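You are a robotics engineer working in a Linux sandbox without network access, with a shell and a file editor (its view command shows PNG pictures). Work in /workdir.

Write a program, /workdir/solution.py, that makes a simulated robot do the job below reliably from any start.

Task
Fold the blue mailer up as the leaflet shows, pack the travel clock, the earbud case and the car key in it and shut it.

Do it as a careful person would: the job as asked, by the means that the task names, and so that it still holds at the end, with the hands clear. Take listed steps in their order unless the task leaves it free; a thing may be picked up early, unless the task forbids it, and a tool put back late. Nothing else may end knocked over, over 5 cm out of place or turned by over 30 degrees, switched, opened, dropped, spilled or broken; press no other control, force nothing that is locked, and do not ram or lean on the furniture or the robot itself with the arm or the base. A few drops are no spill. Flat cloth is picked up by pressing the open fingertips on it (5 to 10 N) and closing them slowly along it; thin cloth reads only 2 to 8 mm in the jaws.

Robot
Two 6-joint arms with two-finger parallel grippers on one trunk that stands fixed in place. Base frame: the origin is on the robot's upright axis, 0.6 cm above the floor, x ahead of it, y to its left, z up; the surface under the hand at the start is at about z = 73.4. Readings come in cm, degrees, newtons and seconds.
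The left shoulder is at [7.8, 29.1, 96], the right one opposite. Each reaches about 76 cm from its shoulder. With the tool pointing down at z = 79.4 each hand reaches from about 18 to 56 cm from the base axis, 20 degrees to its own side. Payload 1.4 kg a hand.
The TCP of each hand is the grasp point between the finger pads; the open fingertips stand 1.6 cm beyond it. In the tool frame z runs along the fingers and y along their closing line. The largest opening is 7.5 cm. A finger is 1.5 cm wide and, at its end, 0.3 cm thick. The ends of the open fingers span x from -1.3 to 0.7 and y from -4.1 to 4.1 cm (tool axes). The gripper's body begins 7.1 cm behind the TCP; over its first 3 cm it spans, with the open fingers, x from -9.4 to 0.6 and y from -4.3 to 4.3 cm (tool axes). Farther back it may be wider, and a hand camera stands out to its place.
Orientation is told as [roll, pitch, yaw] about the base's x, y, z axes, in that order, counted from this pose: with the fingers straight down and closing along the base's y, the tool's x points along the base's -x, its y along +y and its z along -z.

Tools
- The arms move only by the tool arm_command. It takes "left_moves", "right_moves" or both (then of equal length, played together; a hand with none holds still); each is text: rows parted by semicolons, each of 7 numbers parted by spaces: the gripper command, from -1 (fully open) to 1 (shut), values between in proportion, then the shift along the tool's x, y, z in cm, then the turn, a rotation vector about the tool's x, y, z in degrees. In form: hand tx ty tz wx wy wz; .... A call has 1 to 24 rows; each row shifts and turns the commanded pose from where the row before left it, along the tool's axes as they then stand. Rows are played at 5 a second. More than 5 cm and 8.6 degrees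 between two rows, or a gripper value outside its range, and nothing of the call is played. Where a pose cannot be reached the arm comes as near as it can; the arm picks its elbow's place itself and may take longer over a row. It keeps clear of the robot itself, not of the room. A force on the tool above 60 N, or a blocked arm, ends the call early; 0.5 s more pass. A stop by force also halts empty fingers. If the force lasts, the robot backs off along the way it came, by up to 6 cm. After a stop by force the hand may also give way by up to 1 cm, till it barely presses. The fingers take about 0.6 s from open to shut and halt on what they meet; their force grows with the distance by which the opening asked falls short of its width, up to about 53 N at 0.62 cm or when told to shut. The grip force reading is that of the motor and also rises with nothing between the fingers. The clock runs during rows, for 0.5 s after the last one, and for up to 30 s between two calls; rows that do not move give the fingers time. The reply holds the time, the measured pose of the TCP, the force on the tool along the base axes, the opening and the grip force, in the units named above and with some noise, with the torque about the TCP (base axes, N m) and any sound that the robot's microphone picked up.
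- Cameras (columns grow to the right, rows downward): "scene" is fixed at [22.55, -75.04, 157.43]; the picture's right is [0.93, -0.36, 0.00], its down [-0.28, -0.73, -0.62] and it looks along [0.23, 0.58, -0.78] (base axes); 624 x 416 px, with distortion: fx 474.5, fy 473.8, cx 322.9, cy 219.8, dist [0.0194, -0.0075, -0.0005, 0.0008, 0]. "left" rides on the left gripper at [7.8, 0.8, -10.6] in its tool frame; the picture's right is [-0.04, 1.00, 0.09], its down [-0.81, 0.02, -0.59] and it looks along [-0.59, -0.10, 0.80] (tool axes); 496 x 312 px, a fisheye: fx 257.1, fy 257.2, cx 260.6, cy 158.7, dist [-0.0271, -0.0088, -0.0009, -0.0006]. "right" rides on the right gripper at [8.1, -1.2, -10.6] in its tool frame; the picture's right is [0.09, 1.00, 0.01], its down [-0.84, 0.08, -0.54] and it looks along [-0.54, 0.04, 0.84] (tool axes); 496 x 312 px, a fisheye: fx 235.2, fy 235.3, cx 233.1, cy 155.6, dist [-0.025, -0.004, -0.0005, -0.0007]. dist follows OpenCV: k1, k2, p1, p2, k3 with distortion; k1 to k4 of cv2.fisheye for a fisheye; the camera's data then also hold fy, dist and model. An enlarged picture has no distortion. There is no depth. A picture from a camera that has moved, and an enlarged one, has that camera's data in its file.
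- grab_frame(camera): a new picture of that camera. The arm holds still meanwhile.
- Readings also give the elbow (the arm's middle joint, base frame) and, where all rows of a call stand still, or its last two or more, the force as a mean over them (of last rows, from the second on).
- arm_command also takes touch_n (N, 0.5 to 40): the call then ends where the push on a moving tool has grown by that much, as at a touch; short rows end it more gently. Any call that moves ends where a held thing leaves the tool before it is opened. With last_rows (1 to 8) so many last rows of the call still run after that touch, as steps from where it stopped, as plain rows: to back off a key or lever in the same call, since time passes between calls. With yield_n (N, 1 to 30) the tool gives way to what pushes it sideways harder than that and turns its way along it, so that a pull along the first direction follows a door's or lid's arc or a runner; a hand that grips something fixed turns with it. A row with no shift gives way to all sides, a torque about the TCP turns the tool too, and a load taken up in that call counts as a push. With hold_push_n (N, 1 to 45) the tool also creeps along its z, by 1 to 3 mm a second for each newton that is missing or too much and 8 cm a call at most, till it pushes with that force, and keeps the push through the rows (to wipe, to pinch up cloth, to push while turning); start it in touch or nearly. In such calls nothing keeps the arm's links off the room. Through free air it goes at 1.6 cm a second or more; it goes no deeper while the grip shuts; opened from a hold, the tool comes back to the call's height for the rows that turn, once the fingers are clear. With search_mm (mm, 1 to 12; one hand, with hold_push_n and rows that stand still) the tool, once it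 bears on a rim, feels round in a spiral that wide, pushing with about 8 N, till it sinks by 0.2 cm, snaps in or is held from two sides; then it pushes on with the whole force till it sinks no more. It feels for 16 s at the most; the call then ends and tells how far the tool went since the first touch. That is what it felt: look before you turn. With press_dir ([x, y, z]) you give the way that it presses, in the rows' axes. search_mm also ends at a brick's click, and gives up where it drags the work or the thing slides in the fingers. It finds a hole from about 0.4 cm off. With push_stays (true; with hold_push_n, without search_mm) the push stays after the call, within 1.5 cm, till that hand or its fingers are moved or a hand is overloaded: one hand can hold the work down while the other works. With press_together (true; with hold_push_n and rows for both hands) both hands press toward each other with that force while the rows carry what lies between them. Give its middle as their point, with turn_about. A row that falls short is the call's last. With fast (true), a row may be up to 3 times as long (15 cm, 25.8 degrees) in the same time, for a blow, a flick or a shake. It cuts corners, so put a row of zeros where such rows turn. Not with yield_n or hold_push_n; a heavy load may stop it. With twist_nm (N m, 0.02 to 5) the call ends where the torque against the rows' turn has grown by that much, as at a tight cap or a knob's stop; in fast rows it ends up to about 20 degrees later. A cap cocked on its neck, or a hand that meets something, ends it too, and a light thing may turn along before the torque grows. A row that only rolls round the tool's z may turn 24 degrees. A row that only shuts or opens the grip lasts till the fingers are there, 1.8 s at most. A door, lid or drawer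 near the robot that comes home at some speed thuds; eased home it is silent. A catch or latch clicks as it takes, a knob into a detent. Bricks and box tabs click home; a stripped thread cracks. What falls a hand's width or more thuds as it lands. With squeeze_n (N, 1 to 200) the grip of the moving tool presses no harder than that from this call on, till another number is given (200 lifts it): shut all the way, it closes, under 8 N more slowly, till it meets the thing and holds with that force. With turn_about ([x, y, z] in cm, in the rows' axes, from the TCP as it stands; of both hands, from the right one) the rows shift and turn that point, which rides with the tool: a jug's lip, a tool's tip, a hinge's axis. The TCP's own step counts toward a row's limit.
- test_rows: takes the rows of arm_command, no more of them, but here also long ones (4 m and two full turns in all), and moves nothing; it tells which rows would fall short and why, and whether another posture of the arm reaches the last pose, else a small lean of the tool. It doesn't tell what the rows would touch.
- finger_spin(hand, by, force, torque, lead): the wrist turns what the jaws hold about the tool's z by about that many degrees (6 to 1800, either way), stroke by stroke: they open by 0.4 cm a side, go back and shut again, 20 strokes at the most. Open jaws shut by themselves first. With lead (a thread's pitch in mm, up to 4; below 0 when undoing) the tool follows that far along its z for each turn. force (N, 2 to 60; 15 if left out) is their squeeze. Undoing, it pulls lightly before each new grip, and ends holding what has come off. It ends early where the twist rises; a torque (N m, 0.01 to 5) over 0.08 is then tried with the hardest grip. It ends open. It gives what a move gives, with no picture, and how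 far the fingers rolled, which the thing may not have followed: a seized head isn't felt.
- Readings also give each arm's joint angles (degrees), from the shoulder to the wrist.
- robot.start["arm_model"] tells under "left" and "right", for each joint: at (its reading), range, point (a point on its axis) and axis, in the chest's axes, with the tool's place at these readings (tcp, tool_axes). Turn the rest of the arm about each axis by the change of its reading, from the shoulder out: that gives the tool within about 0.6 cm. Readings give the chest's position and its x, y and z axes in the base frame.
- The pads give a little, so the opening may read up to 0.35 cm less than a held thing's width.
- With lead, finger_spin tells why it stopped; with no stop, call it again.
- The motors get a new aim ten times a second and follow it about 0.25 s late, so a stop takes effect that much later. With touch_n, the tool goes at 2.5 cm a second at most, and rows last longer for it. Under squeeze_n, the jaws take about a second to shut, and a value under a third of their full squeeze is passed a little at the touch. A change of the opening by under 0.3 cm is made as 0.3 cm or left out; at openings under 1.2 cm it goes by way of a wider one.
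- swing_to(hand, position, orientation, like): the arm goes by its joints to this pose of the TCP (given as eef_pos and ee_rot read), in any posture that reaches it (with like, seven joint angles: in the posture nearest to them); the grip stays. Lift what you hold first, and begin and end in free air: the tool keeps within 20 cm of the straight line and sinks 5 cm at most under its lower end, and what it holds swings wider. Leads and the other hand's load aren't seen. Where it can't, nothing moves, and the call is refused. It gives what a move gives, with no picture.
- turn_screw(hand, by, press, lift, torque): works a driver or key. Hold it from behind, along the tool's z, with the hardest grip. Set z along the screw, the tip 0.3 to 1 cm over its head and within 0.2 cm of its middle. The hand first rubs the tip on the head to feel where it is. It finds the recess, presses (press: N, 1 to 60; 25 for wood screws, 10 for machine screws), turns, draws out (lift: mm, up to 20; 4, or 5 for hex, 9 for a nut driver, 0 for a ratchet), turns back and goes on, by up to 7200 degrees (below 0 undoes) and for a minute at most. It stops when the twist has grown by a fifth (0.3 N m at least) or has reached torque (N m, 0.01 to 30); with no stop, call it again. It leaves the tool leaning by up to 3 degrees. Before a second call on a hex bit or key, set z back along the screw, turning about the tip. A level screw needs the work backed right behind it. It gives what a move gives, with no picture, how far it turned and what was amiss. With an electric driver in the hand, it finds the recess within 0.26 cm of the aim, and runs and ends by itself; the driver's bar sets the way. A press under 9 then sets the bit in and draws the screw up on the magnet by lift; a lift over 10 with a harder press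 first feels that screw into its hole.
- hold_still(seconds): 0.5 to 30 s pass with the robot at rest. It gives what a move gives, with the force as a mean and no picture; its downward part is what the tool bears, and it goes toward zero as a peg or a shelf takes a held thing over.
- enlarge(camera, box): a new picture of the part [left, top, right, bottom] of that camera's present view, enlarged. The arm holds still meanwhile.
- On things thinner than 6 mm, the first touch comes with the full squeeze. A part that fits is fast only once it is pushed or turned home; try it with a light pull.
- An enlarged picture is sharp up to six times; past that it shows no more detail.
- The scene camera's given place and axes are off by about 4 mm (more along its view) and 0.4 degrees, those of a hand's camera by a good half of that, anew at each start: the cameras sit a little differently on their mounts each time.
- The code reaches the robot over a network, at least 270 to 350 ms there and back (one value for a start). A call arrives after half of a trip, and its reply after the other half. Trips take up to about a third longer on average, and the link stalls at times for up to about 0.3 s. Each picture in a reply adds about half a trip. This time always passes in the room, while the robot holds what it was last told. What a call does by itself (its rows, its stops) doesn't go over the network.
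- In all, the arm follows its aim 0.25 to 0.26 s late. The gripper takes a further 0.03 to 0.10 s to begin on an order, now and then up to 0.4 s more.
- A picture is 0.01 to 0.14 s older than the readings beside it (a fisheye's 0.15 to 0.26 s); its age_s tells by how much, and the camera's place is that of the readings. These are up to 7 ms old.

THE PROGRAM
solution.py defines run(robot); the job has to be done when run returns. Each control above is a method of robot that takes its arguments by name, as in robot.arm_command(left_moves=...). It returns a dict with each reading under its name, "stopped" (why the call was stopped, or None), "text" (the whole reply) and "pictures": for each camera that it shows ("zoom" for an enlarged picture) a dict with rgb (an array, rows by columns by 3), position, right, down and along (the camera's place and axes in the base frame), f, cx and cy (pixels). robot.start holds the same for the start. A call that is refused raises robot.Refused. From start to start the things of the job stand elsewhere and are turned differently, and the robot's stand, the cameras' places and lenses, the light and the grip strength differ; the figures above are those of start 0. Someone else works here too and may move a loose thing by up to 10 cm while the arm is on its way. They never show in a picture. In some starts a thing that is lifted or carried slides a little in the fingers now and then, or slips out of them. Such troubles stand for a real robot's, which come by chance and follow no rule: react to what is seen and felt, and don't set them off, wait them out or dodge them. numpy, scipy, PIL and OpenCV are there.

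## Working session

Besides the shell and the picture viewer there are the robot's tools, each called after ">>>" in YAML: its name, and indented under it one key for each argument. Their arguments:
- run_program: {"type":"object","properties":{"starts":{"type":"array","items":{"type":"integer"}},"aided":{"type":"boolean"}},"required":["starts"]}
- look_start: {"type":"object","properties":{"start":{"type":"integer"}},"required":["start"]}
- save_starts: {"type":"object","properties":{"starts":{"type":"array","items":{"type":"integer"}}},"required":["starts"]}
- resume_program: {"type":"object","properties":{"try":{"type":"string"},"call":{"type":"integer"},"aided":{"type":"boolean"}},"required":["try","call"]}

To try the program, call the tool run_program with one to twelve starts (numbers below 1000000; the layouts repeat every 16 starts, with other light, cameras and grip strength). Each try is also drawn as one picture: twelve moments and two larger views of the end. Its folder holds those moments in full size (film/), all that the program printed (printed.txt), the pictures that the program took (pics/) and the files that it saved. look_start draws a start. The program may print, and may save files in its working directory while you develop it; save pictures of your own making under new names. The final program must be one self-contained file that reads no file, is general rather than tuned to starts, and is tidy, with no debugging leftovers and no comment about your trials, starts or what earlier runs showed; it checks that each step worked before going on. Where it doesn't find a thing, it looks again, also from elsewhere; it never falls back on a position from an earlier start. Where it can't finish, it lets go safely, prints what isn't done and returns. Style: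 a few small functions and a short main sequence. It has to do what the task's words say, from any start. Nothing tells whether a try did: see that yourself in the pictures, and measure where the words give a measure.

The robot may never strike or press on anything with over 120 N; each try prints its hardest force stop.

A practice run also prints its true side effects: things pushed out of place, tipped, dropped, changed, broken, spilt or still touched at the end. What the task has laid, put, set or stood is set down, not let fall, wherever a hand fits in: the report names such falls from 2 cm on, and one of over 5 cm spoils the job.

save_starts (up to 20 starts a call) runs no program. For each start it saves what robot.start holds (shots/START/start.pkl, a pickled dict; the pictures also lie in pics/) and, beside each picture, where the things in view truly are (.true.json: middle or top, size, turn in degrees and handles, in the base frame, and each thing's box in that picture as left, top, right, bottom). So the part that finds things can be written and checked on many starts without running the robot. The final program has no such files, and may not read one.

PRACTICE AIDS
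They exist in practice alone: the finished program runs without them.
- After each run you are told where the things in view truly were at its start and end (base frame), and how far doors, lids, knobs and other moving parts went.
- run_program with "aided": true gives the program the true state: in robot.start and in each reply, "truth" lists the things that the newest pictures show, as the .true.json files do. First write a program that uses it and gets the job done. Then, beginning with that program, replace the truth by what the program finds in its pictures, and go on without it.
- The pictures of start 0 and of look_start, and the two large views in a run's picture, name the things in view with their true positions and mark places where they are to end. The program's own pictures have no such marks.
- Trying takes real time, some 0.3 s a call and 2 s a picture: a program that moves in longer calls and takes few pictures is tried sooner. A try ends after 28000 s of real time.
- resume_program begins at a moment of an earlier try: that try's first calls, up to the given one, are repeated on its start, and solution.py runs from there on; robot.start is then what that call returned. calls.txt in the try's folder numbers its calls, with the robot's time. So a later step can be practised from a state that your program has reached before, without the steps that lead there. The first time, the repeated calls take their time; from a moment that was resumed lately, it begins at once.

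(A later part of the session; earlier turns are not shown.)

```bash
cd /workdir; cat src/0_head.py src/1_arm.py src/2_mailer.py
```

```text
"""Fold the blue mailer, pack the clock, the earbud case and the key in it, and shut it.

Lengths are in cm, angles in degrees, forces in N. Poses are 4 x 4 matrices. The mailer's frame has its origin in
the middle of its base, u along the front wall, v toward the lid and z up. The folding steps are written for a
left hand 'l' and a right hand 'r'; with Cell.mirrored set they are played as their mirror image.
"""
from collections import Counter, namedtuple
from contextlib import suppress
from itertools import product

import cv2
import numpy as np
from scipy.ndimage import map_coordinates
from scipy.optimize import least_squares
from scipy.spatial import cKDTree
from scipy.spatial.transform import Rotation


class Stuck(Exception):
    """A step did not go as planned."""


# ---------------------------------------------------------------- geometry

MIRROR_X = np.diag([-1., 1, 1, 1])
MIRROR_Y = np.diag([1., -1, 1, 1])


def cs(angle):
    return np.array([np.cos(np.radians(angle)), np.sin(np.radians(angle))])


def unit(v):
    return np.asarray(v, float) / (np.linalg.norm(v, axis=-1, keepdims=True) + 1e-12)


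def pose(place=(0, 0, 0), turn=(0, 0, 0)):
    T = np.eye(4)
    T[:3, :3], T[:3, 3] = cv2.Rodrigues(np.radians(np.asarray(turn, float)))[0], place
    return T


def about(point, turn):
    T = pose(point, turn)
    T[:3, 3] -= T[:3, :3] @ point
    return T


def looking(eye, target):
    """A frame at the eye with its z toward the target and its y level."""
    ray = unit(np.subtract(target, eye))
    T = pose(eye)
    T[:3, 1], T[:3, 2] = unit(np.cross([0, 0, 1], ray)), ray
    T[:3, 0] = np.cross(T[:3, 1], ray)
    return T


def inv(T):
    return np.linalg.inv(T)


def apply(T, points):
    return np.asarray(points, float) @ T[:3, :3].T + T[:3, 3]


def yaw_of(T):
    return np.degrees(np.arctan2(T[1, 0], T[0, 0]))


def numbers(T):
    """The shift and the rotation vector of a pose."""
    return np.concatenate([T[:3, 3], Rotation.from_matrix(T[:3, :3]).as_rotvec(degrees=True)])


def change(A, B):
    """The shift and the turn that lead from A to B, in the outer axes."""
    return np.concatenate([B[:3, 3] - A[:3, 3], numbers(B @ inv(A))[3:]])


def changed(A, by):
    return pose(by[:3]) @ about(A[:3, 3], by[3:]) @ A


def distance(A, B):
    """How far and by what angle two poses are apart."""
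    return np.linalg.norm(change(A, B).reshape(2, 3), axis=1)


# ---------------------------------------------------------------- the arm's model

HANDS = ('left', 'right')
SIDE = {'left': 1, 'right': -1}
DOWN = np.diag([-1., 1, -1, 1])
TIP = np.array([-.3, 0, 1.6])
LOWEST, HIGHEST = np.array([[-148, -88, 22, -88, 2, -118], [173, 118, 175, 88, 178, 118]])
STIFFNESS = np.array([206, 226, 257, 11, 11, 8.4])  # of the joints, N m per radian
# The left arm at the joint angles REST: axes, points on them, the links' masses and their centres, the tool.
REST = np.array([0, 0, 90, 90, 90, 0])
AXES = np.array([[0., 0, -1], [0, 1, 0], [0, 1, 0], [0, 1, 0], [1, 0, 0], [0, 0, 1]])
PIVOTS = np.array([[6, 30, 96], [8, 30, 96], [8, 30, 122.4], [32.5, 30, 128.4], [32.5, 30, 121], [32.5, 30, 121]])
MASSES = np.array([0, 1.4, 1, .45, .4, .6])
CENTRES = np.array([[6, 30, 96], [8, 30, 109], [20, 30, 127], [35, 30, 122], [32.5, 30, 118], [32, 30, 113]])
TOOL = pose([28.11, 30, 104.37]) @ DOWN
# Balls that fill the arm: (link, x, y, z, radius) at REST, and (finger, x, y, z, radius) in the tool's frame.
ARM_BALLS = np.array([(4, 32.5, 30, 121, 3.8), (3, 39.3, 30, 121, 4), (3, 32.5, 30, 128.4, 4.2)]
                     + [(2, x, 30, 128.4, 3.6) for x in (27, 22, 17, 12)])
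TOOL_BALLS = np.array([(f, x, f * y, z, r) for f in (-1, 1) for x, y, z, r in
                       [(-.3, 0, 1, .6), (-1.2, .3, -.5, 1.3), (-2, .7, -2.8, 2), (-2, 1.3, -5.3, 2.2), (-6.5, 1.3, -5.5, 2.4)]]
                      + [(0, x, y, -7.7, 2.6) for x in (-1.5, -7.4) for y in (-2.3, 2.3)]
                      + [(0, -4.4, 0, -11, 3.2), (0, 3, 0, -12, 1), (0, 8.4, 0, -11.7, 2.2)])
RADII = np.r_[TOOL_BALLS[:, 4], ARM_BALLS[:, 4]]


def joints(hand, T):
    """The joint angles that give this pose of the tool."""
    if hand == 'right':
        T = MIRROR_Y @ T @ MIRROR_Y
    x, y, z, place = T[:3].T
    wrist = place - 16.63 * z - 4.39 * x - PIVOTS[0]
    swing = np.arctan2(wrist[1], wrist[0])
    out, side = np.array([np.cos(swing), np.sin(swing), 0]), np.array([-np.sin(swing), np.cos(swing), 0])
    pitch = np.arctan2(z @ out, z[2]) % (2 * np.pi)
    fifth = out * np.cos(pitch) - [0, 0, np.sin(pitch)]
    far, up = wrist @ out - 2 - 7.4 * np.sin(pitch), wrist[2] - 7.4 * np.cos(pitch)
    cosine = (far ** 2 + up ** 2 - 26.4 ** 2 - 25.22 ** 2) / (2 * 26.4 * 25.22)
    bend = np.arccos(np.clip(cosine, -1, 1)) - max(cosine - 1, 0)
    shoulder = np.arctan2(far, up) - np.arctan2(25.22 * np.sin(bend), 26.4 + 25.22 * np.cos(bend))
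    elbow = bend + np.arctan2(6, 24.5)
    return np.degrees([-swing, shoulder, elbow, pitch - shoulder - elbow, np.arccos(np.clip(-z @ side, -1, 1)),
                       np.arctan2(fifth @ y, fifth @ x)])


def links(q):
    """How each link of the left arm has moved from REST."""
    moves = [np.eye(4)]
    for axis, pivot, angle in zip(AXES, PIVOTS, q - REST):
        moves.append(moves[-1] @ about(pivot, axis * angle))
    return np.array(moves[1:])


def carried(moves, points):
    return np.einsum('nij,nj->ni', moves[:, :3, :3], points) + moves[:, :3, 3]


def tool_pose(hand, q):
    T = links(q)[-1] @ TOOL
    return MIRROR_Y @ T @ MIRROR_Y if hand == 'right' else T


def true_pose(hand, read, error):
    """Where the tool truly is. error holds the joints' offsets, their sag under load and the shoulder's offset."""
    q = joints(hand, read)
    moves = links(q)
    pivots, beyond = carried(moves, PIVOTS), np.triu(MASSES)
    axes = carried(moves, PIVOTS + AXES) - pivots
    lever = beyond @ carried(moves, CENTRES) - beyond.sum(1)[:, None] * pivots
    load = .0981 * (lever[:, 0] * axes[:, 1] - lever[:, 1] * axes[:, 0])
    return pose(error[12:15]) @ about([30, 0, 80], error[15:18]) @ tool_pose(hand, q + error[:6] + error[6:12] * load) \
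        @ inv(tool_pose(hand, q)) @ read


def pressing(hand, T, force):
    """The pose to command so that the soft joints press with this force when the fingertip is held at T."""
    if not np.any(force):
        return T
    q = joints(hand, T)
    A = tool_pose(hand, q)
    levers = np.array([apply(tool_pose(hand, q + .1 * d), TIP) - apply(A, TIP) for d in np.eye(6)]) / np.radians(10)
    return tool_pose(hand, q + np.degrees(levers @ force / STIFFNESS)) @ inv(A) @ T


def digging(hand, T, way):
    """How much harder the fingertip bears on the table for each newton of friction as it slides this way."""
    along, down = [apply(pressing(hand, T, force), TIP)[2] - apply(T, TIP)[2] for force in ([*way, 0], [0, 0, 1])]
    return along / down


def margin(hand, T, offsets=0):
    q = joints(hand, T) - offsets
    return min((q - LOWEST).min(), (HIGHEST - q).min())


def eased(hand, T, need=3):
    """T, tilted about the fingertip as far as the joints' limits ask for."""
    for _ in range(16):
        now, tip = margin(hand, T), apply(T, TIP)
        if now >= need:
            break
        slope = np.array([margin(hand, about(tip, turn) @ T) - now for turn in np.eye(3) * .2]) / .2
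        T = about(tip, unit(slope) * min(1.5, (need + .2 - now) / (np.linalg.norm(slope) + 1e-6))) @ T
    return T


def balls(hand, T, gap):
    arm = carried(links(joints(hand, T))[ARM_BALLS[:, 0].astype(int)], ARM_BALLS[:, 1:4]) * [1, SIDE[hand], 1]
    return np.vstack([apply(T, TOOL_BALLS[:, 1:4] + TOOL_BALLS[:, :1] * [0, gap / 2, 0]), arm])


def room_to_chest(B):
    plate = np.linalg.norm(np.maximum(np.abs(B - [3, 0, 81.5]) - [14, 41, 3.5], 0), axis=1)
    shoulder = np.hypot(np.maximum(np.hypot(B[:, 0] - 6, np.abs(B[:, 1]) - 30) - 5.5, 0), np.maximum(B[:, 2] - 100, 0))
    return (np.minimum(plate, shoulder) - RADII).min()


def room_between(A, B):
    return (np.linalg.norm(A[:, None] - B, axis=2) - RADII - RADII[:, None]).min()


def between(hand, A, B, step, turn):
    """Poses on the way from A to B. Through a wide turn the tool goes round the way that the joints do."""
    by, (far, angle) = change(A, B), distance(A, B)
    count = max(1, int(np.ceil(max(far / step, angle / turn))))
    shares = np.arange(1, count + 1) / count
    if angle < 40:
        return [changed(A, s * by) for s in shares]
    first, last, way = joints(hand, A), joints(hand, B), [A]
    for s in np.linspace(0, 1, count * 4 // 3 + 1)[1:-1]:
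        T = tool_pose(hand, first + s * (last - first))
        T[:3, 3] = A[:3, 3] + s * by[:3]
        way += between(hand, way[-1], T, step, turn)
    return way[1:] + between(hand, way[-1], B, step, turn)


# ---------------------------------------------------------------- moving the arms

Key = namedtuple('Key', 'pose gap push', defaults=(0, (0, 0, 0)))


def key(point, lean=(0, 0), head=-90, gap=0, finger=0, push=(0, 0, 0)):
    """A pose by its fingertips' place (finger +-1: one finger's), the tool's lean and the way its camera stands out."""
    T = pose(point, [-lean[1], lean[0], 0]) @ pose(turn=[0, 0, head + 180]) @ DOWN
    return Key(T @ pose(-TIP - [0, finger * gap / 2, 0]), gap, push)


def on(T, k):
    return k._replace(pose=T @ k.pose)


def shifted(k, *by):
    return on(pose(by), k)


def opened(k, gap):
    return Key(k.pose, gap)


def drawn_back(k, by):
    return Key(k.pose @ pose([0, 0, -by]), k.gap)


class Arms:
    """Both arms, told and read in true poses of the base frame."""

    def __init__(self, robot):
        self.robot, self.reply, self.heard = robot, robot.start, ''
        self.aim = {h: Key(self.read(h), min(7.5, self.gap(h))) for h in HANDS}
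        self.error = {'left': np.zeros(24), 'right': np.zeros(24), 'scene': np.zeros(6)}
        self.trim = {h: np.zeros(6) for h in HANDS}

    def read(self, hand):
        turn = Rotation.from_euler('xyz', self.reply[hand + '_ee_rot'], degrees=True).as_rotvec(degrees=True)
        return pose(self.reply[hand + '_eef_pos'], turn) @ DOWN

    def pose(self, hand):
        return true_pose(hand, self.read(hand), self.error[hand])

    def gap(self, hand):
        return max(0., self.reply[hand + '_finger_gap'])

    def command(self, hand, k):
        T = k.pose
        for _ in range(3):
            T = T @ inv(true_pose(hand, T, self.error[hand])) @ k.pose
        return eased(hand, changed(pressing(hand, T, k.push), self.trim[hand]))

    def plan(self, hand, keys, step, turn):
        rows = [self.aim[hand]]
        for k in keys:
            way = between(hand, rows[-1].pose, self.command(hand, k), step, turn)
            rows += map(Key, [eased(hand, T) for T in way], np.linspace(rows[-1].gap, k.gap, len(way) + 1)[1:])
        if min(margin(hand, row.pose) for row in rows[1:]) < 0:
            raise Stuck('a pose is out of reach')
        return rows[1:]

    def move(self, paths, step=3, turn=8, wait=0, **options):
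        """Lead each hand through its list of keys. Returns whether a touch that was asked for ended the move."""
        plans = {h: self.plan(h, keys, step, turn) for h, keys in paths.items()}
        todo = [{h: rows[min(i, len(rows) - 1)] for h, rows in plans.items()} for i in range(max(map(len, plans.values())) + wait)]
        while todo:
            todo = self.play(todo, options)
            stopped = self.reply['stopped'] or ''
            if 'as was asked' in stopped:
                return True
            if 'out of reach' in self.reply['text'] or stopped and 'left the tool' not in stopped:
                raise Stuck(stopped or 'the arm fell short')
        return False

    def sync(self, hand):
        """In free air the tool rests at its commanded pose; bring the record of that pose in line with it."""
        off = change(self.aim[hand].pose, self.read(hand))
        share = 1 if (np.abs(off) > np.repeat([.5, 1.3], 3)).any() else .2
        self.aim[hand] = Key(changed(self.aim[hand].pose, share * off), self.aim[hand].gap)

    def play(self, todo, options):
        """Send as many rows as one call takes, and return those that are still to be played."""
        rows = [self.aim]
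        for row in todo:
            last = rows[-1]
            count = int(max((distance(last[h].pose, k.pose) / [4.9, 8.5]).max() for h, k in row.items())) + 1
            rows += [{h: Key(changed(last[h].pose, change(last[h].pose, k.pose) * (i + 1) / count), k.gap) for h, k in row.items()}
                     for i in range(count)]
        done = min(24, len(rows) - 1)
        moves = {h + '_moves': '; '.join(row_text(a[h], b[h]) for a, b in zip(rows[:done], rows[1:])) for h in todo[0]}
        try:
            self.reply = self.robot.arm_command(**moves, **options)
        except self.robot.Refused as why:
            raise Stuck('the robot refused a move (%s)' % why) from None
        self.heard += self.reply.get('heard') or ''
        if not self.reply['stopped'] and 'out of reach' not in self.reply['text']:
            self.aim = {**self.aim, **rows[done]}
            return rows[done + 1:]
        told = self.reply['text'].partition('stopped in row ')[2].split()
        if told and told[0].isdigit():
            done = min(done, int(told[0]))
        self.aim = {**self.aim, **{h: Key(self.read(h), k.gap) for h, k in rows[done].items()}}
        return rows[done:]


def row_text(a, b):
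    return ' '.join('%.4f' % v for v in (np.clip(1 - b.gap / 3.75, -1, 1), *numbers(inv(a.pose) @ b.pose)))


# ---------------------------------------------------------------- the mailer's model

Panel = namedtuple('Panel', 'parent pivot axis corners')


def cut_blank():
    """The panels of the flat blank. The names of the paired ones end in + or -, after the sign of their u."""
    def both(half):
        return np.array(half + [(-u, v) for u, v in half[::-1]])

    panels = {'base': Panel(None, (0, 0), (0, 0), both([(9.83, -5.9), (9.83, 5.9)])),
              'front': Panel('base', (0, -5.9), (-1, 0), both([(9.48, -12.19), (9.48, -5.9)])),
              'back': Panel('base', (0, 5.9), (1, 0), both([(9.48, 5.9), (9.48, 12.21)])),
              'lid': Panel('back', (0, 12.21), (1, 0), both([(8.72, 12.21), (8.72, 23.67)])),
              'flap': Panel('lid', (0, 23.67), (1, 0), both([(8.26, 23.67), (8.26, 27.3), (7.97, 28.35), (7.1, 29.18), (6.05, 29.43)]))}
    ear = np.array([(9.48, 6.24), (14.6, 6.24), (15.03, 6.66), (15.03, 10.44), (12.5, 11.84), (9.48, 12)])
    wing = [(8.69, 12.54), (9.6, 12.67), (10.6, 13.08), (11.7, 13.95), (13, 15.45), (14.14, 17.38), (14.14, 21.15), (8.69, 23.03)]
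    for sign, s in (('+', 1), ('-', -1)):
        for name, parent, corners in (
                ('front ear', 'front', ear[::-1] * [1, -1]), ('back ear', 'back', ear), ('wing', 'lid', wing),
                ('outer', 'base', [(9.83, -6.06), (16.12, -6.06), (16.12, 6.06), (9.83, 6.06)]),
                ('top', 'outer' + sign, [(16.12, -5.66), (16.82, -5.63), (16.82, 5.63), (16.12, 5.66)]),
                ('inner', 'top' + sign, [(16.82, -5.63), (22.96, -5.32), (22.96, 5.32), (16.82, 5.63)])):
            panels[name + sign] = Panel(parent, (s * corners[0][0], 0), (0, -s), (np.array(corners) * [s, 1])[::s])
    return panels


def rim_of(corners, spacing):
    """Points along a polygon, each with its outward normal."""
    points, normals = [], []
    for a, b in zip(corners, np.roll(corners, -1, 0)):
        count = max(1, round(np.linalg.norm(b - a) / spacing))
        points += [[*(a + (b - a) * (i + .5) / count), 0] for i in range(count)]
        normals += [unit([b[1] - a[1], a[0] - b[0], 0])] * count
    return np.array(points), np.array(normals)


def outside(corners, points):
    """How far points lie outside a convex polygon; negative within it."""
    normals = unit((np.roll(corners, -1, 0) - corners)[:, ::-1] * [1, -1])
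    return (points[..., :2] @ normals.T - (corners * normals).sum(1)).max(-1)


def outline_of(panels):
    points, normals = map(np.vstack, zip(*[rim_of(p.corners, .4) for p in panels]))
    free = np.min([outside(p.corners, points + d * normals) for p in panels for d in (.2, .9)], 0) > .1
    return points[free], normals[free]


def fill_of(corners):
    grid = np.array(list(product(range(-23, 24), range(-12, 30), [0])))
    return np.vstack([grid[outside(corners, grid) < -.3], rim_of(corners, 1)[0]])


def turn_of(panel):
    """The parts of a hinge's turn that go with 1, with its angle's cosine and with its sine."""
    none, quarter, half = [about([*panel.pivot, 0], np.array([*panel.axis, 0]) * angle) for angle in (0, 90, 180)]
    return np.dstack([none + half, none - half, 2 * quarter - none - half]) / 2


PANELS = cut_blank()
HINGES = list(PANELS)[1:]
TURNS = {name: turn_of(PANELS[name]) for name in HINGES}
OUTLINE, OUTWARD = outline_of(PANELS.values())
FILL = {name: fill_of(p.corners) for name, p in PANELS.items()}


def folded(angles):
    """Where the angles of the hinges, in their order, take the panels."""
    frames = {'base': np.eye(4)}
    for name, angle in zip(HINGES, np.radians(angles)):
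        frames[name] = frames[PANELS[name].parent] @ (TURNS[name] @ [1, np.cos(angle), np.sin(angle)])
    return np.array(list(frames.values()))


def fold(name, angles):
    return folded([angles.get(hinge, 0) for hinge in HINGES])[list(PANELS).index(name)]


def spot(name, angles, *point):
    """A point of the flat blank after folding; angles lists those of the hinges from the base out to its panel."""
    chain = [name]
    while len(chain) < len(angles):
        chain.insert(0, PANELS[chain[0]].parent)
    return apply(fold(name, dict(zip(chain, angles))), point)
```

```bash
cd /workdir; cat src/5_cell.py src/6_survey.py; ls runs | tail -30
```

```text
# ---------------------------------------------------------------- the work cell

# Places of the left hand's camera, each with the point that it looks at; z is counted from the table.
EYES = {'front': ((23, 31, 30), (40, 5, 4)), 'side': ((38, 39, 25), (40, 11, 0)), 'rear': ((51, 33, 26), (42, 6, 2)),
        'far': ((28, 48, 27), (40, 8, 3)), 'top': ((35, 9, 31), (36, 0, 0))}


class Cell:
    """What is known of the table and the mailer, and the hands' moves in the mailer's frame."""

    def __init__(self, robot):
        self.arms, self.random = Arms(robot), np.random.default_rng(0)
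        self.box, self.angles, self.mirrored = None, dict.fromkeys(HINGES, 0.), False
        self.level, self.ahead = 74., 0.  # height of the card on the table; how much farther out the table makes us work
        self.held, self.grasp = dict.fromkeys(HANDS), None
        self.count = Counter()  # how often those steps were done that the cameras cannot vouch for
        self.scene, self.seen, self.table, self.things = None, None, None, {}
        self.mounts = {h: inv(self.arms.read(h)) @ given_pose(robot.start['pictures'][h]) for h in HANDS}

    def hand(self, role):
        return role if role in HANDS else HANDS[(role == 'r') != self.mirrored]

    def hinge(self, name):
        return name.translate(str.maketrans('+-', '-+')) if self.mirrored else name

    def angle(self, name):
        return self.angles[self.hinge(name)]

    def expect(self, angles):
        self.angles.update({self.hinge(name): angle for name, angle in angles.items()})

    def station(self, x, y, yaw):
        T = pose([x + self.ahead, y, self.level], [0, 0, yaw])
        return MIRROR_Y @ T @ MIRROR_X if self.mirrored else T

    def placed(self, role, k, box=None):
        """A key in the base frame. Keys for 'l' and 'r' are in the mailer's frame, those for 'left' and 'right' are not."""
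        if role in HANDS:
            return k
        M = (self.box if box is None else box) @ (MIRROR_X if self.mirrored else np.eye(4))
        return Key(M @ k.pose @ (MIRROR_Y if self.mirrored else np.eye(4)), k.gap, M[:3, :3] @ k.push)

    def go(self, role, *keys, **options):
        return self.arms.move({self.hand(role): [self.placed(role, k) for k in keys]}, **options)

    def ease(self, role, *keys, box=None):
        """How well a hand gets to all these keys; below zero it does not."""
        hand, worst = self.hand(role), 9
        for k in keys:
            T = self.placed(role, k, box).pose
            worst = min(worst, margin(hand, T, self.arms.error[hand][:6]) / 4 - 1)
            worst = min(worst, room_to_chest(balls(hand, T, k.gap)) - 1.5) if worst > 0 else worst
        return worst

    def travel(self, role, k, make_way=True):
        """Go to a key through free air, by a detour if the straight way is not clear."""
        hand, k = self.hand(role), self.placed(role, k)
        other, start = HANDS[hand == 'left'], self.arms.pose(hand)
        if not self.held[other] and room_between(balls(hand, *k[:2]), balls(other, self.arms.pose(other), 7.5)) < 4 and make_way:
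            self.stand_by(other, 'far')
        neighbour = balls(other, self.arms.pose(other), self.arms.gap(other))
        card = cKDTree([[0, 0, 0]] if self.box is None else np.vstack([apply(self.box @ fold(n, self.angles), FILL[n]) for n in PANELS]))

        def room(T):
            B = balls(hand, T, max(k.gap, self.arms.gap(hand)))
            return min(room_to_chest(B), room_between(B, neighbour), (card.query(B)[0] - RADII).min(),
                       (B[:, 2] - RADII).min() - self.level - 1.5, 66 + self.ahead - (B[:, 0] + RADII).max(),
                       margin(hand, T, self.arms.error[hand][:6]) / 3 + 2)

        def lack(stops):
            worst = 0
            for T in (T for A, B in zip([start] + stops, stops) for T in between(hand, A, B, 3, 12)):
                worst = max(worst, min(2.5, *(free + .2 * distance(T, end) @ [1, .2] for end, free in ends)) - .4 - room(T))
                if worst >= least:
                    break
            return worst
        ends, way, least = [(T, room(T)) for T in (start, k.pose)], None, 2
        straight = between(hand, start, k.pose, 3, 12)
        for spread in np.arange(150) ** .6:
            via = changed(straight[self.random.integers(len(straight))], spread * self.random.normal([0, 0, .3, 0, 0, 0], [.6] * 3 + [1] * 3))
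            stops = [via, k.pose] if spread else [k.pose]
            if least > 0 and (short := lack(stops)) < least:
                way, least = stops, short
        if way is None:
            raise Stuck('no free way for the %s hand' % hand)
        self.go(hand, *[Key(T, k.gap) for T in way], step=4.5, wait=1)
        self.arms.sync(hand)

    def let_go(self, role):
        """Open the jaws a little and draw the tool back along itself."""
        hand = self.hand(role)
        here = Key(self.arms.pose(hand), min(7.5, self.arms.gap(hand) + (2.5 if self.arms.gap(hand) > .1 else 0)))
        self.held[hand], self.arms.trim[hand] = None, np.zeros(6)
        back = max((by for by in (2, 4, 6, 7.5) if self.ease(hand, drawn_back(here, by)) > -1), default=0)
        self.go(hand, here, here, here, drawn_back(here, back), squeeze_n=200)

    def gaze(self, hand, eye, target):
        """The key at which a hand's camera stands at the eye and sees the target past its fingertips."""
        camera = looking(*np.multiply([eye, target], [1, SIDE[hand], 1]) + [self.ahead, 0, self.level])
        return Key(camera @ pose(turn=[0, -17, 0]) @ pose(turn=[0, 0, 90]) @ inv(self.mounts[hand]), 7.5)

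    def stand_by(self, role, eye='front'):
        hand = self.hand(role)
        if self.held[hand]:
            self.let_go(hand)
        self.travel(hand, self.gaze(hand, *EYES[eye]), eye == 'top')

    def check_grip(self, role, what, least=.1, most=.5):
        if not least < self.arms.gap(self.hand(role)) < most:
            raise Stuck('the %s is not in the jaws' % what)
        self.held[self.hand(role)] = what

    def overview(self):
        """The scene camera's picture, enlarged round the mailer."""
        points = np.vstack([apply(self.box @ fold(n, self.angles), FILL[n]) for n in PANELS])
        pixels = self.scene.pixels(np.vstack([points + [x, y, 0] for x, y in product((-4, 4), repeat=2)]))
        size = self.scene.data['rgb'].shape[1::-1]
        return Picture(self.arms, 'scene', np.clip([pixels.min(0), pixels.max(0)], 0, size).ravel().tolist())

    def views(self, hands, eyes):
        """Pictures from those of the named places that the hands get to."""
        pictures = []
        for hand, eye in product(hands, eyes):
            with suppress(Stuck):
                self.stand_by(hand, eye)
                pictures.append(Picture(self.arms, hand))
        return pictures

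    def look(self):
        """Bring the mailer's pose and angles in line with what the free hands' cameras and the scene camera see."""
        free = sorted((h for h in HANDS if not self.held[h]), key=lambda h: -self.arms.pose(h)[2, 3])
        for eyes in (('rear', 'side', 'front')[len(free) - 1:], ('rear', 'far', 'front')):
            pictures = self.views(free, eyes) + [self.overview()]
            evidence, expected = Evidence(pictures, apply(self.box, [0, 3, 5]), self.level), state_of(self.box, self.angles)
            self.seen[2] += 360 * round((expected[2] - self.seen[2]) / 360)
            state = fit_state(evidence, self.seen, expected)
            self.box = pose([*state[:2], self.level], [0, 0, state[2]])
            if evidence.share(state) > .6:
                self.seen, self.angles = state, dict(zip(HINGES, state[3:]))
                return
        raise Stuck('the mailer cannot be made out')


def calibration_views(c, hand, count=18):
    """Pictures of the flat blank from poses like those that the folding will use."""
    here, keys, outline = Picture(c.arms, hand), [], apply(c.box, OUTLINE[::5])
    height, width = here.data['rgb'].shape[:2]
    for attempt in range(6000):
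        x, y, z, lean_x, lean_y, head = c.random.uniform([28, -10, 8, -45, -10, 60], [50, 28, 22, 10, 60, 230])
        k = key([x, y * SIDE[hand], z + c.level], (lean_x, lean_y * SIDE[hand]), head * SIDE[hand], 7.5)
        pixels = here.pixels(outline, k.pose @ c.mounts[hand]) / [width, height]
        if len(keys) < count and (np.abs(pixels - [.5, .25]) < [.42, .25]).all(1).mean() > .55 - attempt / 8000 and c.ease(hand, k) > 1.5:
            keys.append(k)
    pictures = [here]
    while keys:
        keys.sort(key=lambda k: -distance(k.pose, c.arms.pose(hand)) @ [2, 1])
        c.travel(hand, keys.pop())
        pictures.append(Picture(c.arms, hand))
    c.stand_by(hand)
    return pictures


def calibrate(c):
    """Find the blank, and measure on it where the hands and the cameras truly are."""
    for _ in range(3):
        pictures = c.views(HANDS, ['rear']) + c.views(HANDS, ['side', 'far', 'front'])
        c.scene = Picture(c.arms, 'scene')
        c.box = find_blank(pictures + [c.scene], c.level)
        if c.box is None:
            continue
        pictures += [c.overview()] + calibration_views(c, 'left') + calibration_views(c, 'right') + [c.scene]
        for reaches in ((40, 30, 20, 12, 8, 5, 3, 3), (10, 5, 3, 3)):
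            c.box, agreeing = fit_errors(c.arms, pictures, c.box, reaches)
        c.level, c.seen = c.box[2, 3], state_of(c.box, c.angles)
        if agreeing > .75:
            return
    raise Stuck('the flat mailer could not be made out')




# ---------------------------------------------------------------- the table and the things on it

Thing = namedtuple('Thing', 'name place yaw width')  # yaw: the way that its length lies
SIZES = {'earbud case': (4.4, 6.2), 'car key': (3.6, 6.6), 'travel clock': (5.2, 5.2)}
SURVEY_EYES = [EYES['top']] + [((x, y, 29), (x + 14, y, 0)) for y, x in product((12, 29, 46), (36, 27, 18))]


def turn_between(a, b):
    period = 90 if a.name == 'travel clock' else 180
    return (b.yaw - a.yaw + period / 2) % period - period / 2


def tidied(mask, closing, opening):
    for operation, size in ((cv2.MORPH_CLOSE, closing), (cv2.MORPH_OPEN, opening)):
        mask = cv2.morphologyEx(np.uint8(mask), operation, cv2.getStructuringElement(cv2.MORPH_ELLIPSE, (size, size)))
    return mask


def things_in(picture, level, middle, half, scale=8):
    """The things that a picture shows near a place: a red clock with a white dial, a black key and a pink case."""
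    rgb, eye, found = laid_on(picture, pose([*middle, level + 1.1]), half, scale), picture.pose[:3, 3] - [0, 0, level], []
    (light, hue), redness = against_table(rgb), (rgb[..., 0] + 8) / (rgb[..., 1] + 8)
    redder, cooler = hue[..., 0] - hue[..., 1] - light / 3, hue[..., 2] - hue[..., 0]
    grey = (cooler > .12) & (redness < 1.22) & (blueness(rgb) < .13)
    masks = [('travel clock', tidied(mask, 7, 7)) for mask in ((redder > .33) | grey & (light > 0), (redder > .25) | (light > .3))]
    masks += [('car key', tidied(mask, 7, 15)) for mask in (grey & (light < -.22), grey & (light < -.1), (redder < .3) & (light < -.5))]
    masks += [('earbud case', tidied((hue[..., 1] < -pink) & (light > least) & (redness > 1.1), 3, 13))
              for least, pink in (*product((-.3, -.6), (.06, .04, .09)), (.12, .015))]
    unseen = cv2.dilate(np.uint8(rgb.max(2) == 0), np.ones((9, 9))) > 0
    for name, mask in masks:
        for outline in cv2.findContours(mask, cv2.RETR_EXTERNAL, cv2.CHAIN_APPROX_NONE)[0]:
            centre, sides, yaw = cv2.minAreaRect(np.float32(outline[:, 0, ::-1] / scale + middle - half))
            off, slant = np.sort(sides) - SIZES[name], (centre - eye[:2]) / eye[2]
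            fits = off.min() > -1.1 and off.max() < 1.2 + np.linalg.norm(slant) < 2.7 and cv2.contourArea(outline) > .75 * np.prod(sides) * scale ** 2
            if fits and picture.shows([*centre, level]) and all(np.linalg.norm(t.place - centre) > 2.5 for t in found):
                within = cv2.drawContours(0 * mask, [outline], 0, 1, -1) > 0
                dial = np.quantile(redness[within], .85) > 1.45 * np.quantile(redness[within], .3)
                if not unseen[within].any() and blueness(rgb[within]).mean() < .13 and dial == (name == 'travel clock'):
                    rise = .5 * (name == 'earbud case')  # only its top is light enough to count
                    found.append(Thing(name, centre - rise * slant, yaw + 90 * (sides[1] > sides[0]), min(sides)))
    return found


def table_in(pictures, level):
    """The corners of the table's top."""
    middle, half = np.array([45, 0]), np.array([35, 70])
    maps = [laid_on(p, pose([*middle, level - .15]), half, 1) for p in pictures]
    mask = tidied(sum(map(like_table, maps)) >= 2, 1, 5)
    parts = [part for part in cv2.findContours(mask, cv2.RETR_EXTERNAL, cv2.CHAIN_APPROX_SIMPLE)[0] if cv2.contourArea(part) > 400]
    if not parts:
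        raise Stuck('the table cannot be made out')
    return cv2.convexHull(np.float32(np.vstack(parts)[:, 0, ::-1] + middle - half))[:, 0]


def on_table(c, places):
    """How far places, given as complex numbers, lie within the table's edges."""
    return -outside(c.table, np.stack([np.real(places), np.imag(places)], -1))


def agreed(c, pictures, names):
    """Note those of the named things that at least two pictures show at one place; return the names of the others."""
    found = [t for p in pictures for t in things_in(p, c.level, (42, 0), (30, 66)) if on_table(c, t.place @ [1, 1j]) > 0]
    missing = []
    for name in names:
        groups = [[b for b in found if b.name == name and np.linalg.norm(a.place - b.place) < 1.5] for a in found if a.name == name]
        group = max(groups, key=len, default=[])
        if len(group) < 2:
            missing.append(name)
        else:
            c.things[name] = min(group, key=lambda a: sum(abs(turn_between(a, b)) / 20 + np.linalg.norm(a.place - b.place) for b in group))
    return missing


def survey(c, names=tuple(SIZES)):
    """Look over the whole table for the named things, from other places again if one is not found."""
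    pictures = []
    for spread in (0, 5, 8):
        for hand, (eye, target) in product(HANDS, SURVEY_EYES):
            by = c.random.normal(0, spread, 3) * [1, 1, .3]
            k = c.gaze(hand, eye + by, target + by * [2, 2, 0])
            if c.ease(hand, k) > -4:
                c.travel(hand, k)
                pictures.append(Picture(c.arms, hand))
        pictures.append(Picture(c.arms, 'scene'))
        if c.table is None:
            c.table = table_in(pictures, c.level)
            c.ahead = np.clip(10 - on_table(c, 40), 0, 6)
        if not (names := agreed(c, pictures, names)):
            return
    raise Stuck('the %s cannot be found' % names[0])


def look_closely(c, name, hand, leeway):
    """Find a thing anew in the picture of a hand that is near it. Returns whether it is there to be seen."""
    place = c.things[name].place
    found = [t for t in things_in(Picture(c.arms, hand), c.level, place, (16, 16)) if t.name == name]
    c.things[name] = min(found, key=lambda t: np.linalg.norm(t.place - place), default=c.things[name])
    if np.linalg.norm(c.things[name].place - place) > leeway:
        raise Stuck('the %s has moved' % name)
    return bool(found)
075_start6
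075_start7
075_start8
076_start10
077_start11
077_start12
077_start15
077_start2
077_start3
077_start4
077_start5
077_start8
078_start2
079_start2
080_start2
081_start11
082_start11
083_start11
084_start0
084_start1
084_start10
084_start11
084_start12
084_start13
084_start2
084_start4
084_start5
084_start6
084_start7
084_start9
```

```bash
cd /workdir; for s in 2 4 7 12 13; do echo == $s; tail -9 runs/084_start$s/log.txt | cut -c1-200; done; grep -n "shut" runs/084_start2/detail.txt | head -24 | cut -c1-260
```

```text
== 2
fold lids wing~   #681 (39.8 -0.2 -91) 
fold lids wing~   #696 (39.8 -0.2 -90) w-=93
crease lids flap~   #710 (41.0 -0.2 -91) F=87
shut lid~   #720 (41.0 -0.1 -91) flap=50
shut lid~   #741 (41.1 -0.1 -91) B=91 F=91 lid=51
shut lid~   #762 (41.1 -0.2 -91) 
shut lid~   #783 (41.2 -0.3 -89) flap=47 w-=89
shut lid~   #804 (41.2 -0.3 -88) 
Stopped: could not shut the lid. Not done: shut the lid.
== 4
fold lids wing~   #701 (40.4 -0.5 -90) 
fold lids wing~   #716 (40.6 -0.8 -91) lid=-3
crease lids flap~   #730 (41.1 -0.8 -93) 
shut lid~   #740 (41.2 -1.0 -92) flap=52 w-=93
shut lid~   #761 (41.2 -0.8 -91) flap=46 lid=52
shut lid~   #782 (40.9 -0.6 -91)  ERR w+=86(93)
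shut lid~   #803 (40.5 -0.4 -90) 
shut lid~   #824 (40.3 -0.1 -89)  ERR w-=86(93)
Stopped: could not shut the lid. Not done: shut the lid.
== 7
fold lids wing~   #649 (39.8 -0.1 -90) 
fold lids wing~   #664 (39.8 -0.1 -90) lid=-2 w-=93
fold lids wing   #674 (39.8 0.0 -90) flap=-12
fold lids wing   #685 (39.9 0.0 -91) F=90
fold lids wing   #700 (39.9 0.0 -90) w+=92
crease lids flap   #714 (40.2 0.2 -89)  ERR [ 0.1  0.3 -0.6]
shut lid   #724 (40.2 0.1 -89) flap=51 ERR w-=102(93)
shut lid   #745 (40.3 0.2 -89) B=91 flap=92 lid=87 ERR w-=102(93)
The mailer is folded, packed and shut.
== 12
fold lids wing~   #747 (39.5 0.0 -89) i-=94
fold lids wing~   #762 (39.5 0.0 -89) lid=-2 w-=93
fold lids wing   #772 (39.5 0.0 -89) flap=-12 t-=85
fold lids wing   #783 (39.5 0.2 -89) 
fold lids wing   #798 (39.5 0.3 -89) w+=93 ERR [0.1 0.3 0. ]
crease lids flap   #812 (39.2 0.1 -88) 
shut lid   #822 (39.2 -0.0 -88) flap=48
shut lid   #843 (39.5 -0.1 -88) B=91 flap=92 lid=88
The mailer is folded, packed and shut.
== 13
fold lids wing~   #706 (39.6 0.3 -91) 
fold lids wing~   #721 (39.6 0.2 -91) lid=-2 w-=92
fold lids wing   #731 (39.6 0.3 -91) flap=-7
fold lids wing   #742 (39.7 0.6 -90) 
fold lids wing   #757 (39.7 0.5 -91) w+=92
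crease lids flap   #771 (40.2 0.5 -88)  ERR w-=100(92)
shut lid   #781 (40.2 0.4 -89) flap=50 ERR w-=102(92)
shut lid   #802 (40.2 0.3 -88) B=91 flap=92 lid=88 ERR w-=102(92)
The mailer is folded, packed and shut.
247:STEP shut lid~
250:#722 shut l tip [1.5 7.  2.6] lag [-0.   0.  -0.2 -0.2  0.2  0.3] F [2.8, -0.5, -1.4] gap 0.0 
251:#724 shut r tip [-0.3 -3.1 12.2] lag [ 0.4 -0.3  0.3 -0.9 -0.9  0.1] F [-1.1, 1.8, 0.6] gap 7.28 
252:#725 shut r tip [ 0.3 -2.8  9.9] lag [-1.5 -0.1 -0.8 -0.2  4.4 -0.7] F [-2.9, -1.0, 2.7] gap 3.92 
253:#726 shut l tip [1.4 7.7 2.6] lag [ 1.4 -0.1 -0.2 -1.  -3.9 -1.2] F [5.3, -1.7, 0.3] gap 0.0 
254:#727 shut r tip [ 0.3 -2.6 10. ] lag [-2.2  0.2 -1.4  0.7  6.3 -0.5] F [-6.3, -0.6, 2.6] gap 4.26 
255:#728 shut r tip [-0.  -2.2  8. ] lag [-0.9 -0.  -0.7  0.7  2.5 -0.6] F [-18.4, 6.0, 14.5] gap 4.22 
256:#729 shut r tip [-0.3 -5.   7.8] lag [ 0.5 -0.3  0.3 -0.7 -1.4  0.3] F [-2.4, 1.9, 2.0] gap 6.96 
257:#730 shut r tip [-0.4 -5.3  6.8] lag [ 0.7 -0.7  1.  -1.3 -1.7  0. ] F [-3.1, 2.4, 15.8] gap 6.94 
258:#731 shut r tip [-0.  -5.5 12.2] lag [ 0.1  0.  -0.1  0.1 -0.2  0.2] F [0.1, 0.9, -1.3] gap 6.96 
259:#732 shut l tip [-6.6  9.7  4.9] lag [ 0.1 -0.  -0.2 -0.4  0.1 -0.2] F [1.8, -0.2, -0.1] gap 0.0 
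261:STEP shut lid~
262:#743 shut l tip [1.4 6.9 2.7] lag [-0.2 -0.1 -0.1 -0.   0.3  0.4] F [1.7, -0.2, -0.6] gap 0.0 
263:#745 shut r tip [-0.1 -3.6 12.1] lag [-0.  -0.1  0.1 -0.3 -0.1 -0. ] F [-2.4, 1.5, -0.2] gap 7.26 
264:#746 shut r tip [ 0.5 -2.8 10. ] lag [-1.4  0.1 -0.7  0.2  4.2 -0.7] F [-3.5, -1.4, 2.8] gap 3.94 
265:#747 shut l tip [1.3 7.6 2.6] lag [ 1.3 -0.2 -0.2 -0.9 -3.6 -1.1] F [5.3, -2.1, -0.7] gap 0.0 
266:#748 shut r tip [ 0.5 -2.6 10. ] lag [-2.2  0.6 -1.4  1.4  6.6 -0.7] F [-9.0, 3.0, 2.9] gap 4.28 
267:#749 shut r tip [-0.1 -2.3  7.9] lag [-0.9  0.1 -0.6  0.6  2.6 -0.8] F [-18.4, 5.4, 13.7] gap 4.24 
268:#750 shut r tip [-0.2 -5.1  7.9] lag [ 0.4 -0.2  0.4 -0.7 -1.2  0.6] F [-0.8, 0.6, 1.0] gap 6.96 
269:#751 shut r tip [-0.2 -5.3  6.8] lag [ 0.6 -0.5  1.  -1.7 -2.   0.2] F [-2.6, 1.8, 12.4] gap 6.96 
270:#752 shut r tip [-0.  -5.6 12.2] lag [ 0.1  0.1 -0.   0.  -0.1  0.2] F [0.0, 0.0, -1.3] gap 6.96 
271:#753 shut l tip [-6.6  9.7  4.9] lag [ 0.1 -0.1 -0.3 -0.1  0.2 -0.3] F [3.2, -0.6, -2.1] gap 0.0 
273:STEP shut lid~
274:#764 shut l tip [1.5 6.9 2.8] lag [-0.1  0.1 -0.  -0.   0.2  0.3] F [2.8, 1.0, -1.2] gap 0.0 
```

```bash
cd /workdir; for s in 7 12 13 0 1 5; do echo == $s; grep " shut " runs/084_start$s/detail.txt | grep -v STEP | sed -n '3,8p' | cut -c1-200; done; cat runs/084_start7/printed.txt | tail -3 | cut -c1-600; ls runs/084_start7 | grep -v "^L"
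```

```text
== 7
#729 shut r tip [ 0.2 -2.2 10.3] lag [-0.9  0.2 -0.4  0.7  3.1  0.4] F [-0.8, 1.9, 2.1] gap 4.12 
#730 shut l tip [1.6 7.2 2.7] lag [ 0.9 -0.  -0.1  0.4 -1.9  0.8] F [2.9, -0.6, -1.8] gap 0.0 
#731 shut r tip [ 0.1 -1.8 10.5] lag [-0.9  0.1 -0.6  0.4  2.9  0.3] F [-3.3, 0.5, 1.2] gap 4.12 
#732 shut r tip [ 0.  -1.9  8.4] lag [ 0.   0.1  0.1  0.4  0.1 -0.1] F [-1.1, 0.1, 2.5] gap 4.12 
#733 shut r tip [-0.4 -4.3  8. ] lag [ 1.2  0.3  0.5  0.9 -3.1 -0.4] F [0.6, 0.3, 1.6] gap 6.97 
#734 shut r tip [-0.3 -4.6  6.4] lag [ 1.4  0.6  0.6  1.3 -3.3 -0.1] F [1.6, -0.3, 3.5] gap 6.97 
== 12
#827 shut r tip [ 0.1 -2.4 10.2] lag [-1.1  0.3 -0.5  1.1  3.5  0.9] F [-3.5, 1.8, 2.8] gap 4.14 
#828 shut l tip [1.6 6.8 2.7] lag [ 0.5 -0.1 -0.1  0.1 -1.4  0.4] F [3.4, -0.3, 0.3] gap 0.0 
#829 shut r tip [ 0.1 -1.8 10.6] lag [-1.1  0.2 -0.6  0.9  3.6  0.8] F [-3.1, 1.7, 2.8] gap 4.14 
#830 shut r tip [-0.  -1.8  8.6] lag [-0.   0.2  0.2  0.7  0.1  0.5] F [-1.5, -0.2, 3.4] gap 4.14 
#831 shut r tip [-0.3 -4.2  8. ] lag [ 1.3  0.3  0.5  0.8 -3.4 -0.6] F [-0.8, -1.7, 3.6] gap 6.99 
#832 shut r tip [-0.3 -4.5  6.4] lag [ 1.4  0.6  0.6  1.3 -3.6  0.1] F [0.8, -0.6, 4.8] gap 6.99 
== 13
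#786 shut r tip [ 0.2 -2.3 10.2] lag [-1.   0.3 -0.5  0.7  3.7  1. ] F [-2.4, 0.8, 2.2] gap 4.14 
#787 shut l tip [1.6 7.2 2.5] lag [ 0.9 -0.1 -0.3  0.7 -2.6  0.8] F [2.1, -1.0, -1.2] gap 0.0 
#788 shut r tip [ 0.2 -1.9 10.4] lag [-1.1  0.  -0.8  0.2  3.9  0.7] F [-4.7, -1.9, 2.5] gap 4.14 
#789 shut r tip [-0.  -1.8  8.4] lag [-0.   0.1  0.   0.2  0.4  0.3] F [-1.3, -0.7, 0.9] gap 4.14 
#790 shut r tip [-0.3 -4.3  8. ] lag [ 1.2  0.3  0.6  0.7 -3.  -0.7] F [-0.3, -1.0, 2.6] gap 7.06 
#791 shut r tip [-0.3 -4.7  6.5] lag [ 1.3  0.6  0.8  1.6 -3.  -0.2] F [1.4, 0.3, 5.1] gap 7.06 
== 0
#800 shut r tip [ 0.1 -2.5 10. ] lag [-1.3  0.2 -0.7  0.9  3.9  0.5] F [-2.2, 1.8, 2.2] gap 4.16 
#801 shut l tip [1.5 7.1 2.6] lag [ 0.8  0.1 -0.2  0.3 -2.8  0.9] F [4.1, -0.4, -2.0] gap 0.0 
#802 shut r tip [ 0.1 -1.8 10.6] lag [-1.3  0.2 -0.8  0.3  3.9  0.6] F [-4.9, -0.7, 1.8] gap 4.16 
#803 shut r tip [ 0.  -2.5  7.8] lag [-0.9  0.1 -0.9  0.1  3.4  1. ] F [-4.7, 0.3, 1.7] gap 4.16 
#804 shut r tip [-0.1 -4.6  7.7] lag [ 0.9  0.1  0.2  0.3 -2.4 -0.4] F [-1.2, -1.2, 3.8] gap 7.0 
#805 shut r tip [-0.1 -4.8  6.2] lag [ 1.1  0.4  0.4  0.8 -2.4  0. ] F [-0.9, -0.3, 3.1] gap 7.02 
== 1
#700 shut r tip [ 0.  -2.3 10.1] lag [-1.2 -0.2 -0.7 -0.3  3.5 -0.4] F [-2.5, -1.3, 2.1] gap 4.19 
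#701 shut l tip [1.2 7.7 2.8] lag [ 1.3 -0.3 -0.1 -0.6 -3.3 -1. ] F [7.3, -0.8, -0.9] gap 0.0 
#702 shut r tip [ 0.  -1.9 10.6] lag [-1.3 -0.1 -0.8 -0.3  3.9 -0.4] F [-3.9, -0.2, 1.7] gap 4.19 
#703 shut r tip [ 0.  -1.9  8.7] lag [-0.2 -0.2  0.  -0.6  0.4 -0.2] F [-2.6, 0.1, 3.2] gap 4.12 
#704 shut r tip [-0.4 -4.7  7.9] lag [ 0.8 -0.4  0.4 -0.6 -2.4  0.3] F [-0.4, 0.0, 2.3] gap 6.99 
#705 shut r tip [-0.3 -4.9  6.3] lag [ 0.9 -0.5  0.4 -1.3 -2.4 -0. ] F [1.0, 0.8, 5.5] gap 6.99 
== 5
#793 shut r tip [-0.1 -2.1 10.2] lag [-1.   0.3 -0.6  1.2  3.6  0.7] F [-2.6, 1.1, 3.2] gap 4.14 
#794 shut l tip [1.5 6.9 2.6] lag [ 0.6  0.  -0.2  0.3 -2.   0.7] F [4.0, -1.2, -0.2] gap 0.0 
#795 shut r tip [-0.1 -1.8 10.8] lag [-1.   0.4 -0.6  1.   3.3  0.8] F [-3.7, 1.6, 2.6] gap 4.14 
#796 shut r tip [-0.1 -2.3  8. ] lag [-0.4  0.4 -0.4  0.6  2.4  1.1] F [-4.5, 0.0, 3.4] gap 4.14 
#797 shut r tip [-0.3 -4.4  7.8] lag [ 1.   0.2  0.3  0.2 -2.6 -0.3] F [-0.5, -1.2, 3.3] gap 7.02 
#798 shut r tip [-0.3 -4.7  6.4] lag [ 1.2  0.5  0.5  0.9 -2.9 -0.1] F [0.0, -1.7, 4.7] gap 7.02 
The mailer is folded, packed and shut.
calls.txt
detail.txt
film
film.png
log.txt
pics
printed.txt
solution.py
states.pkl
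```

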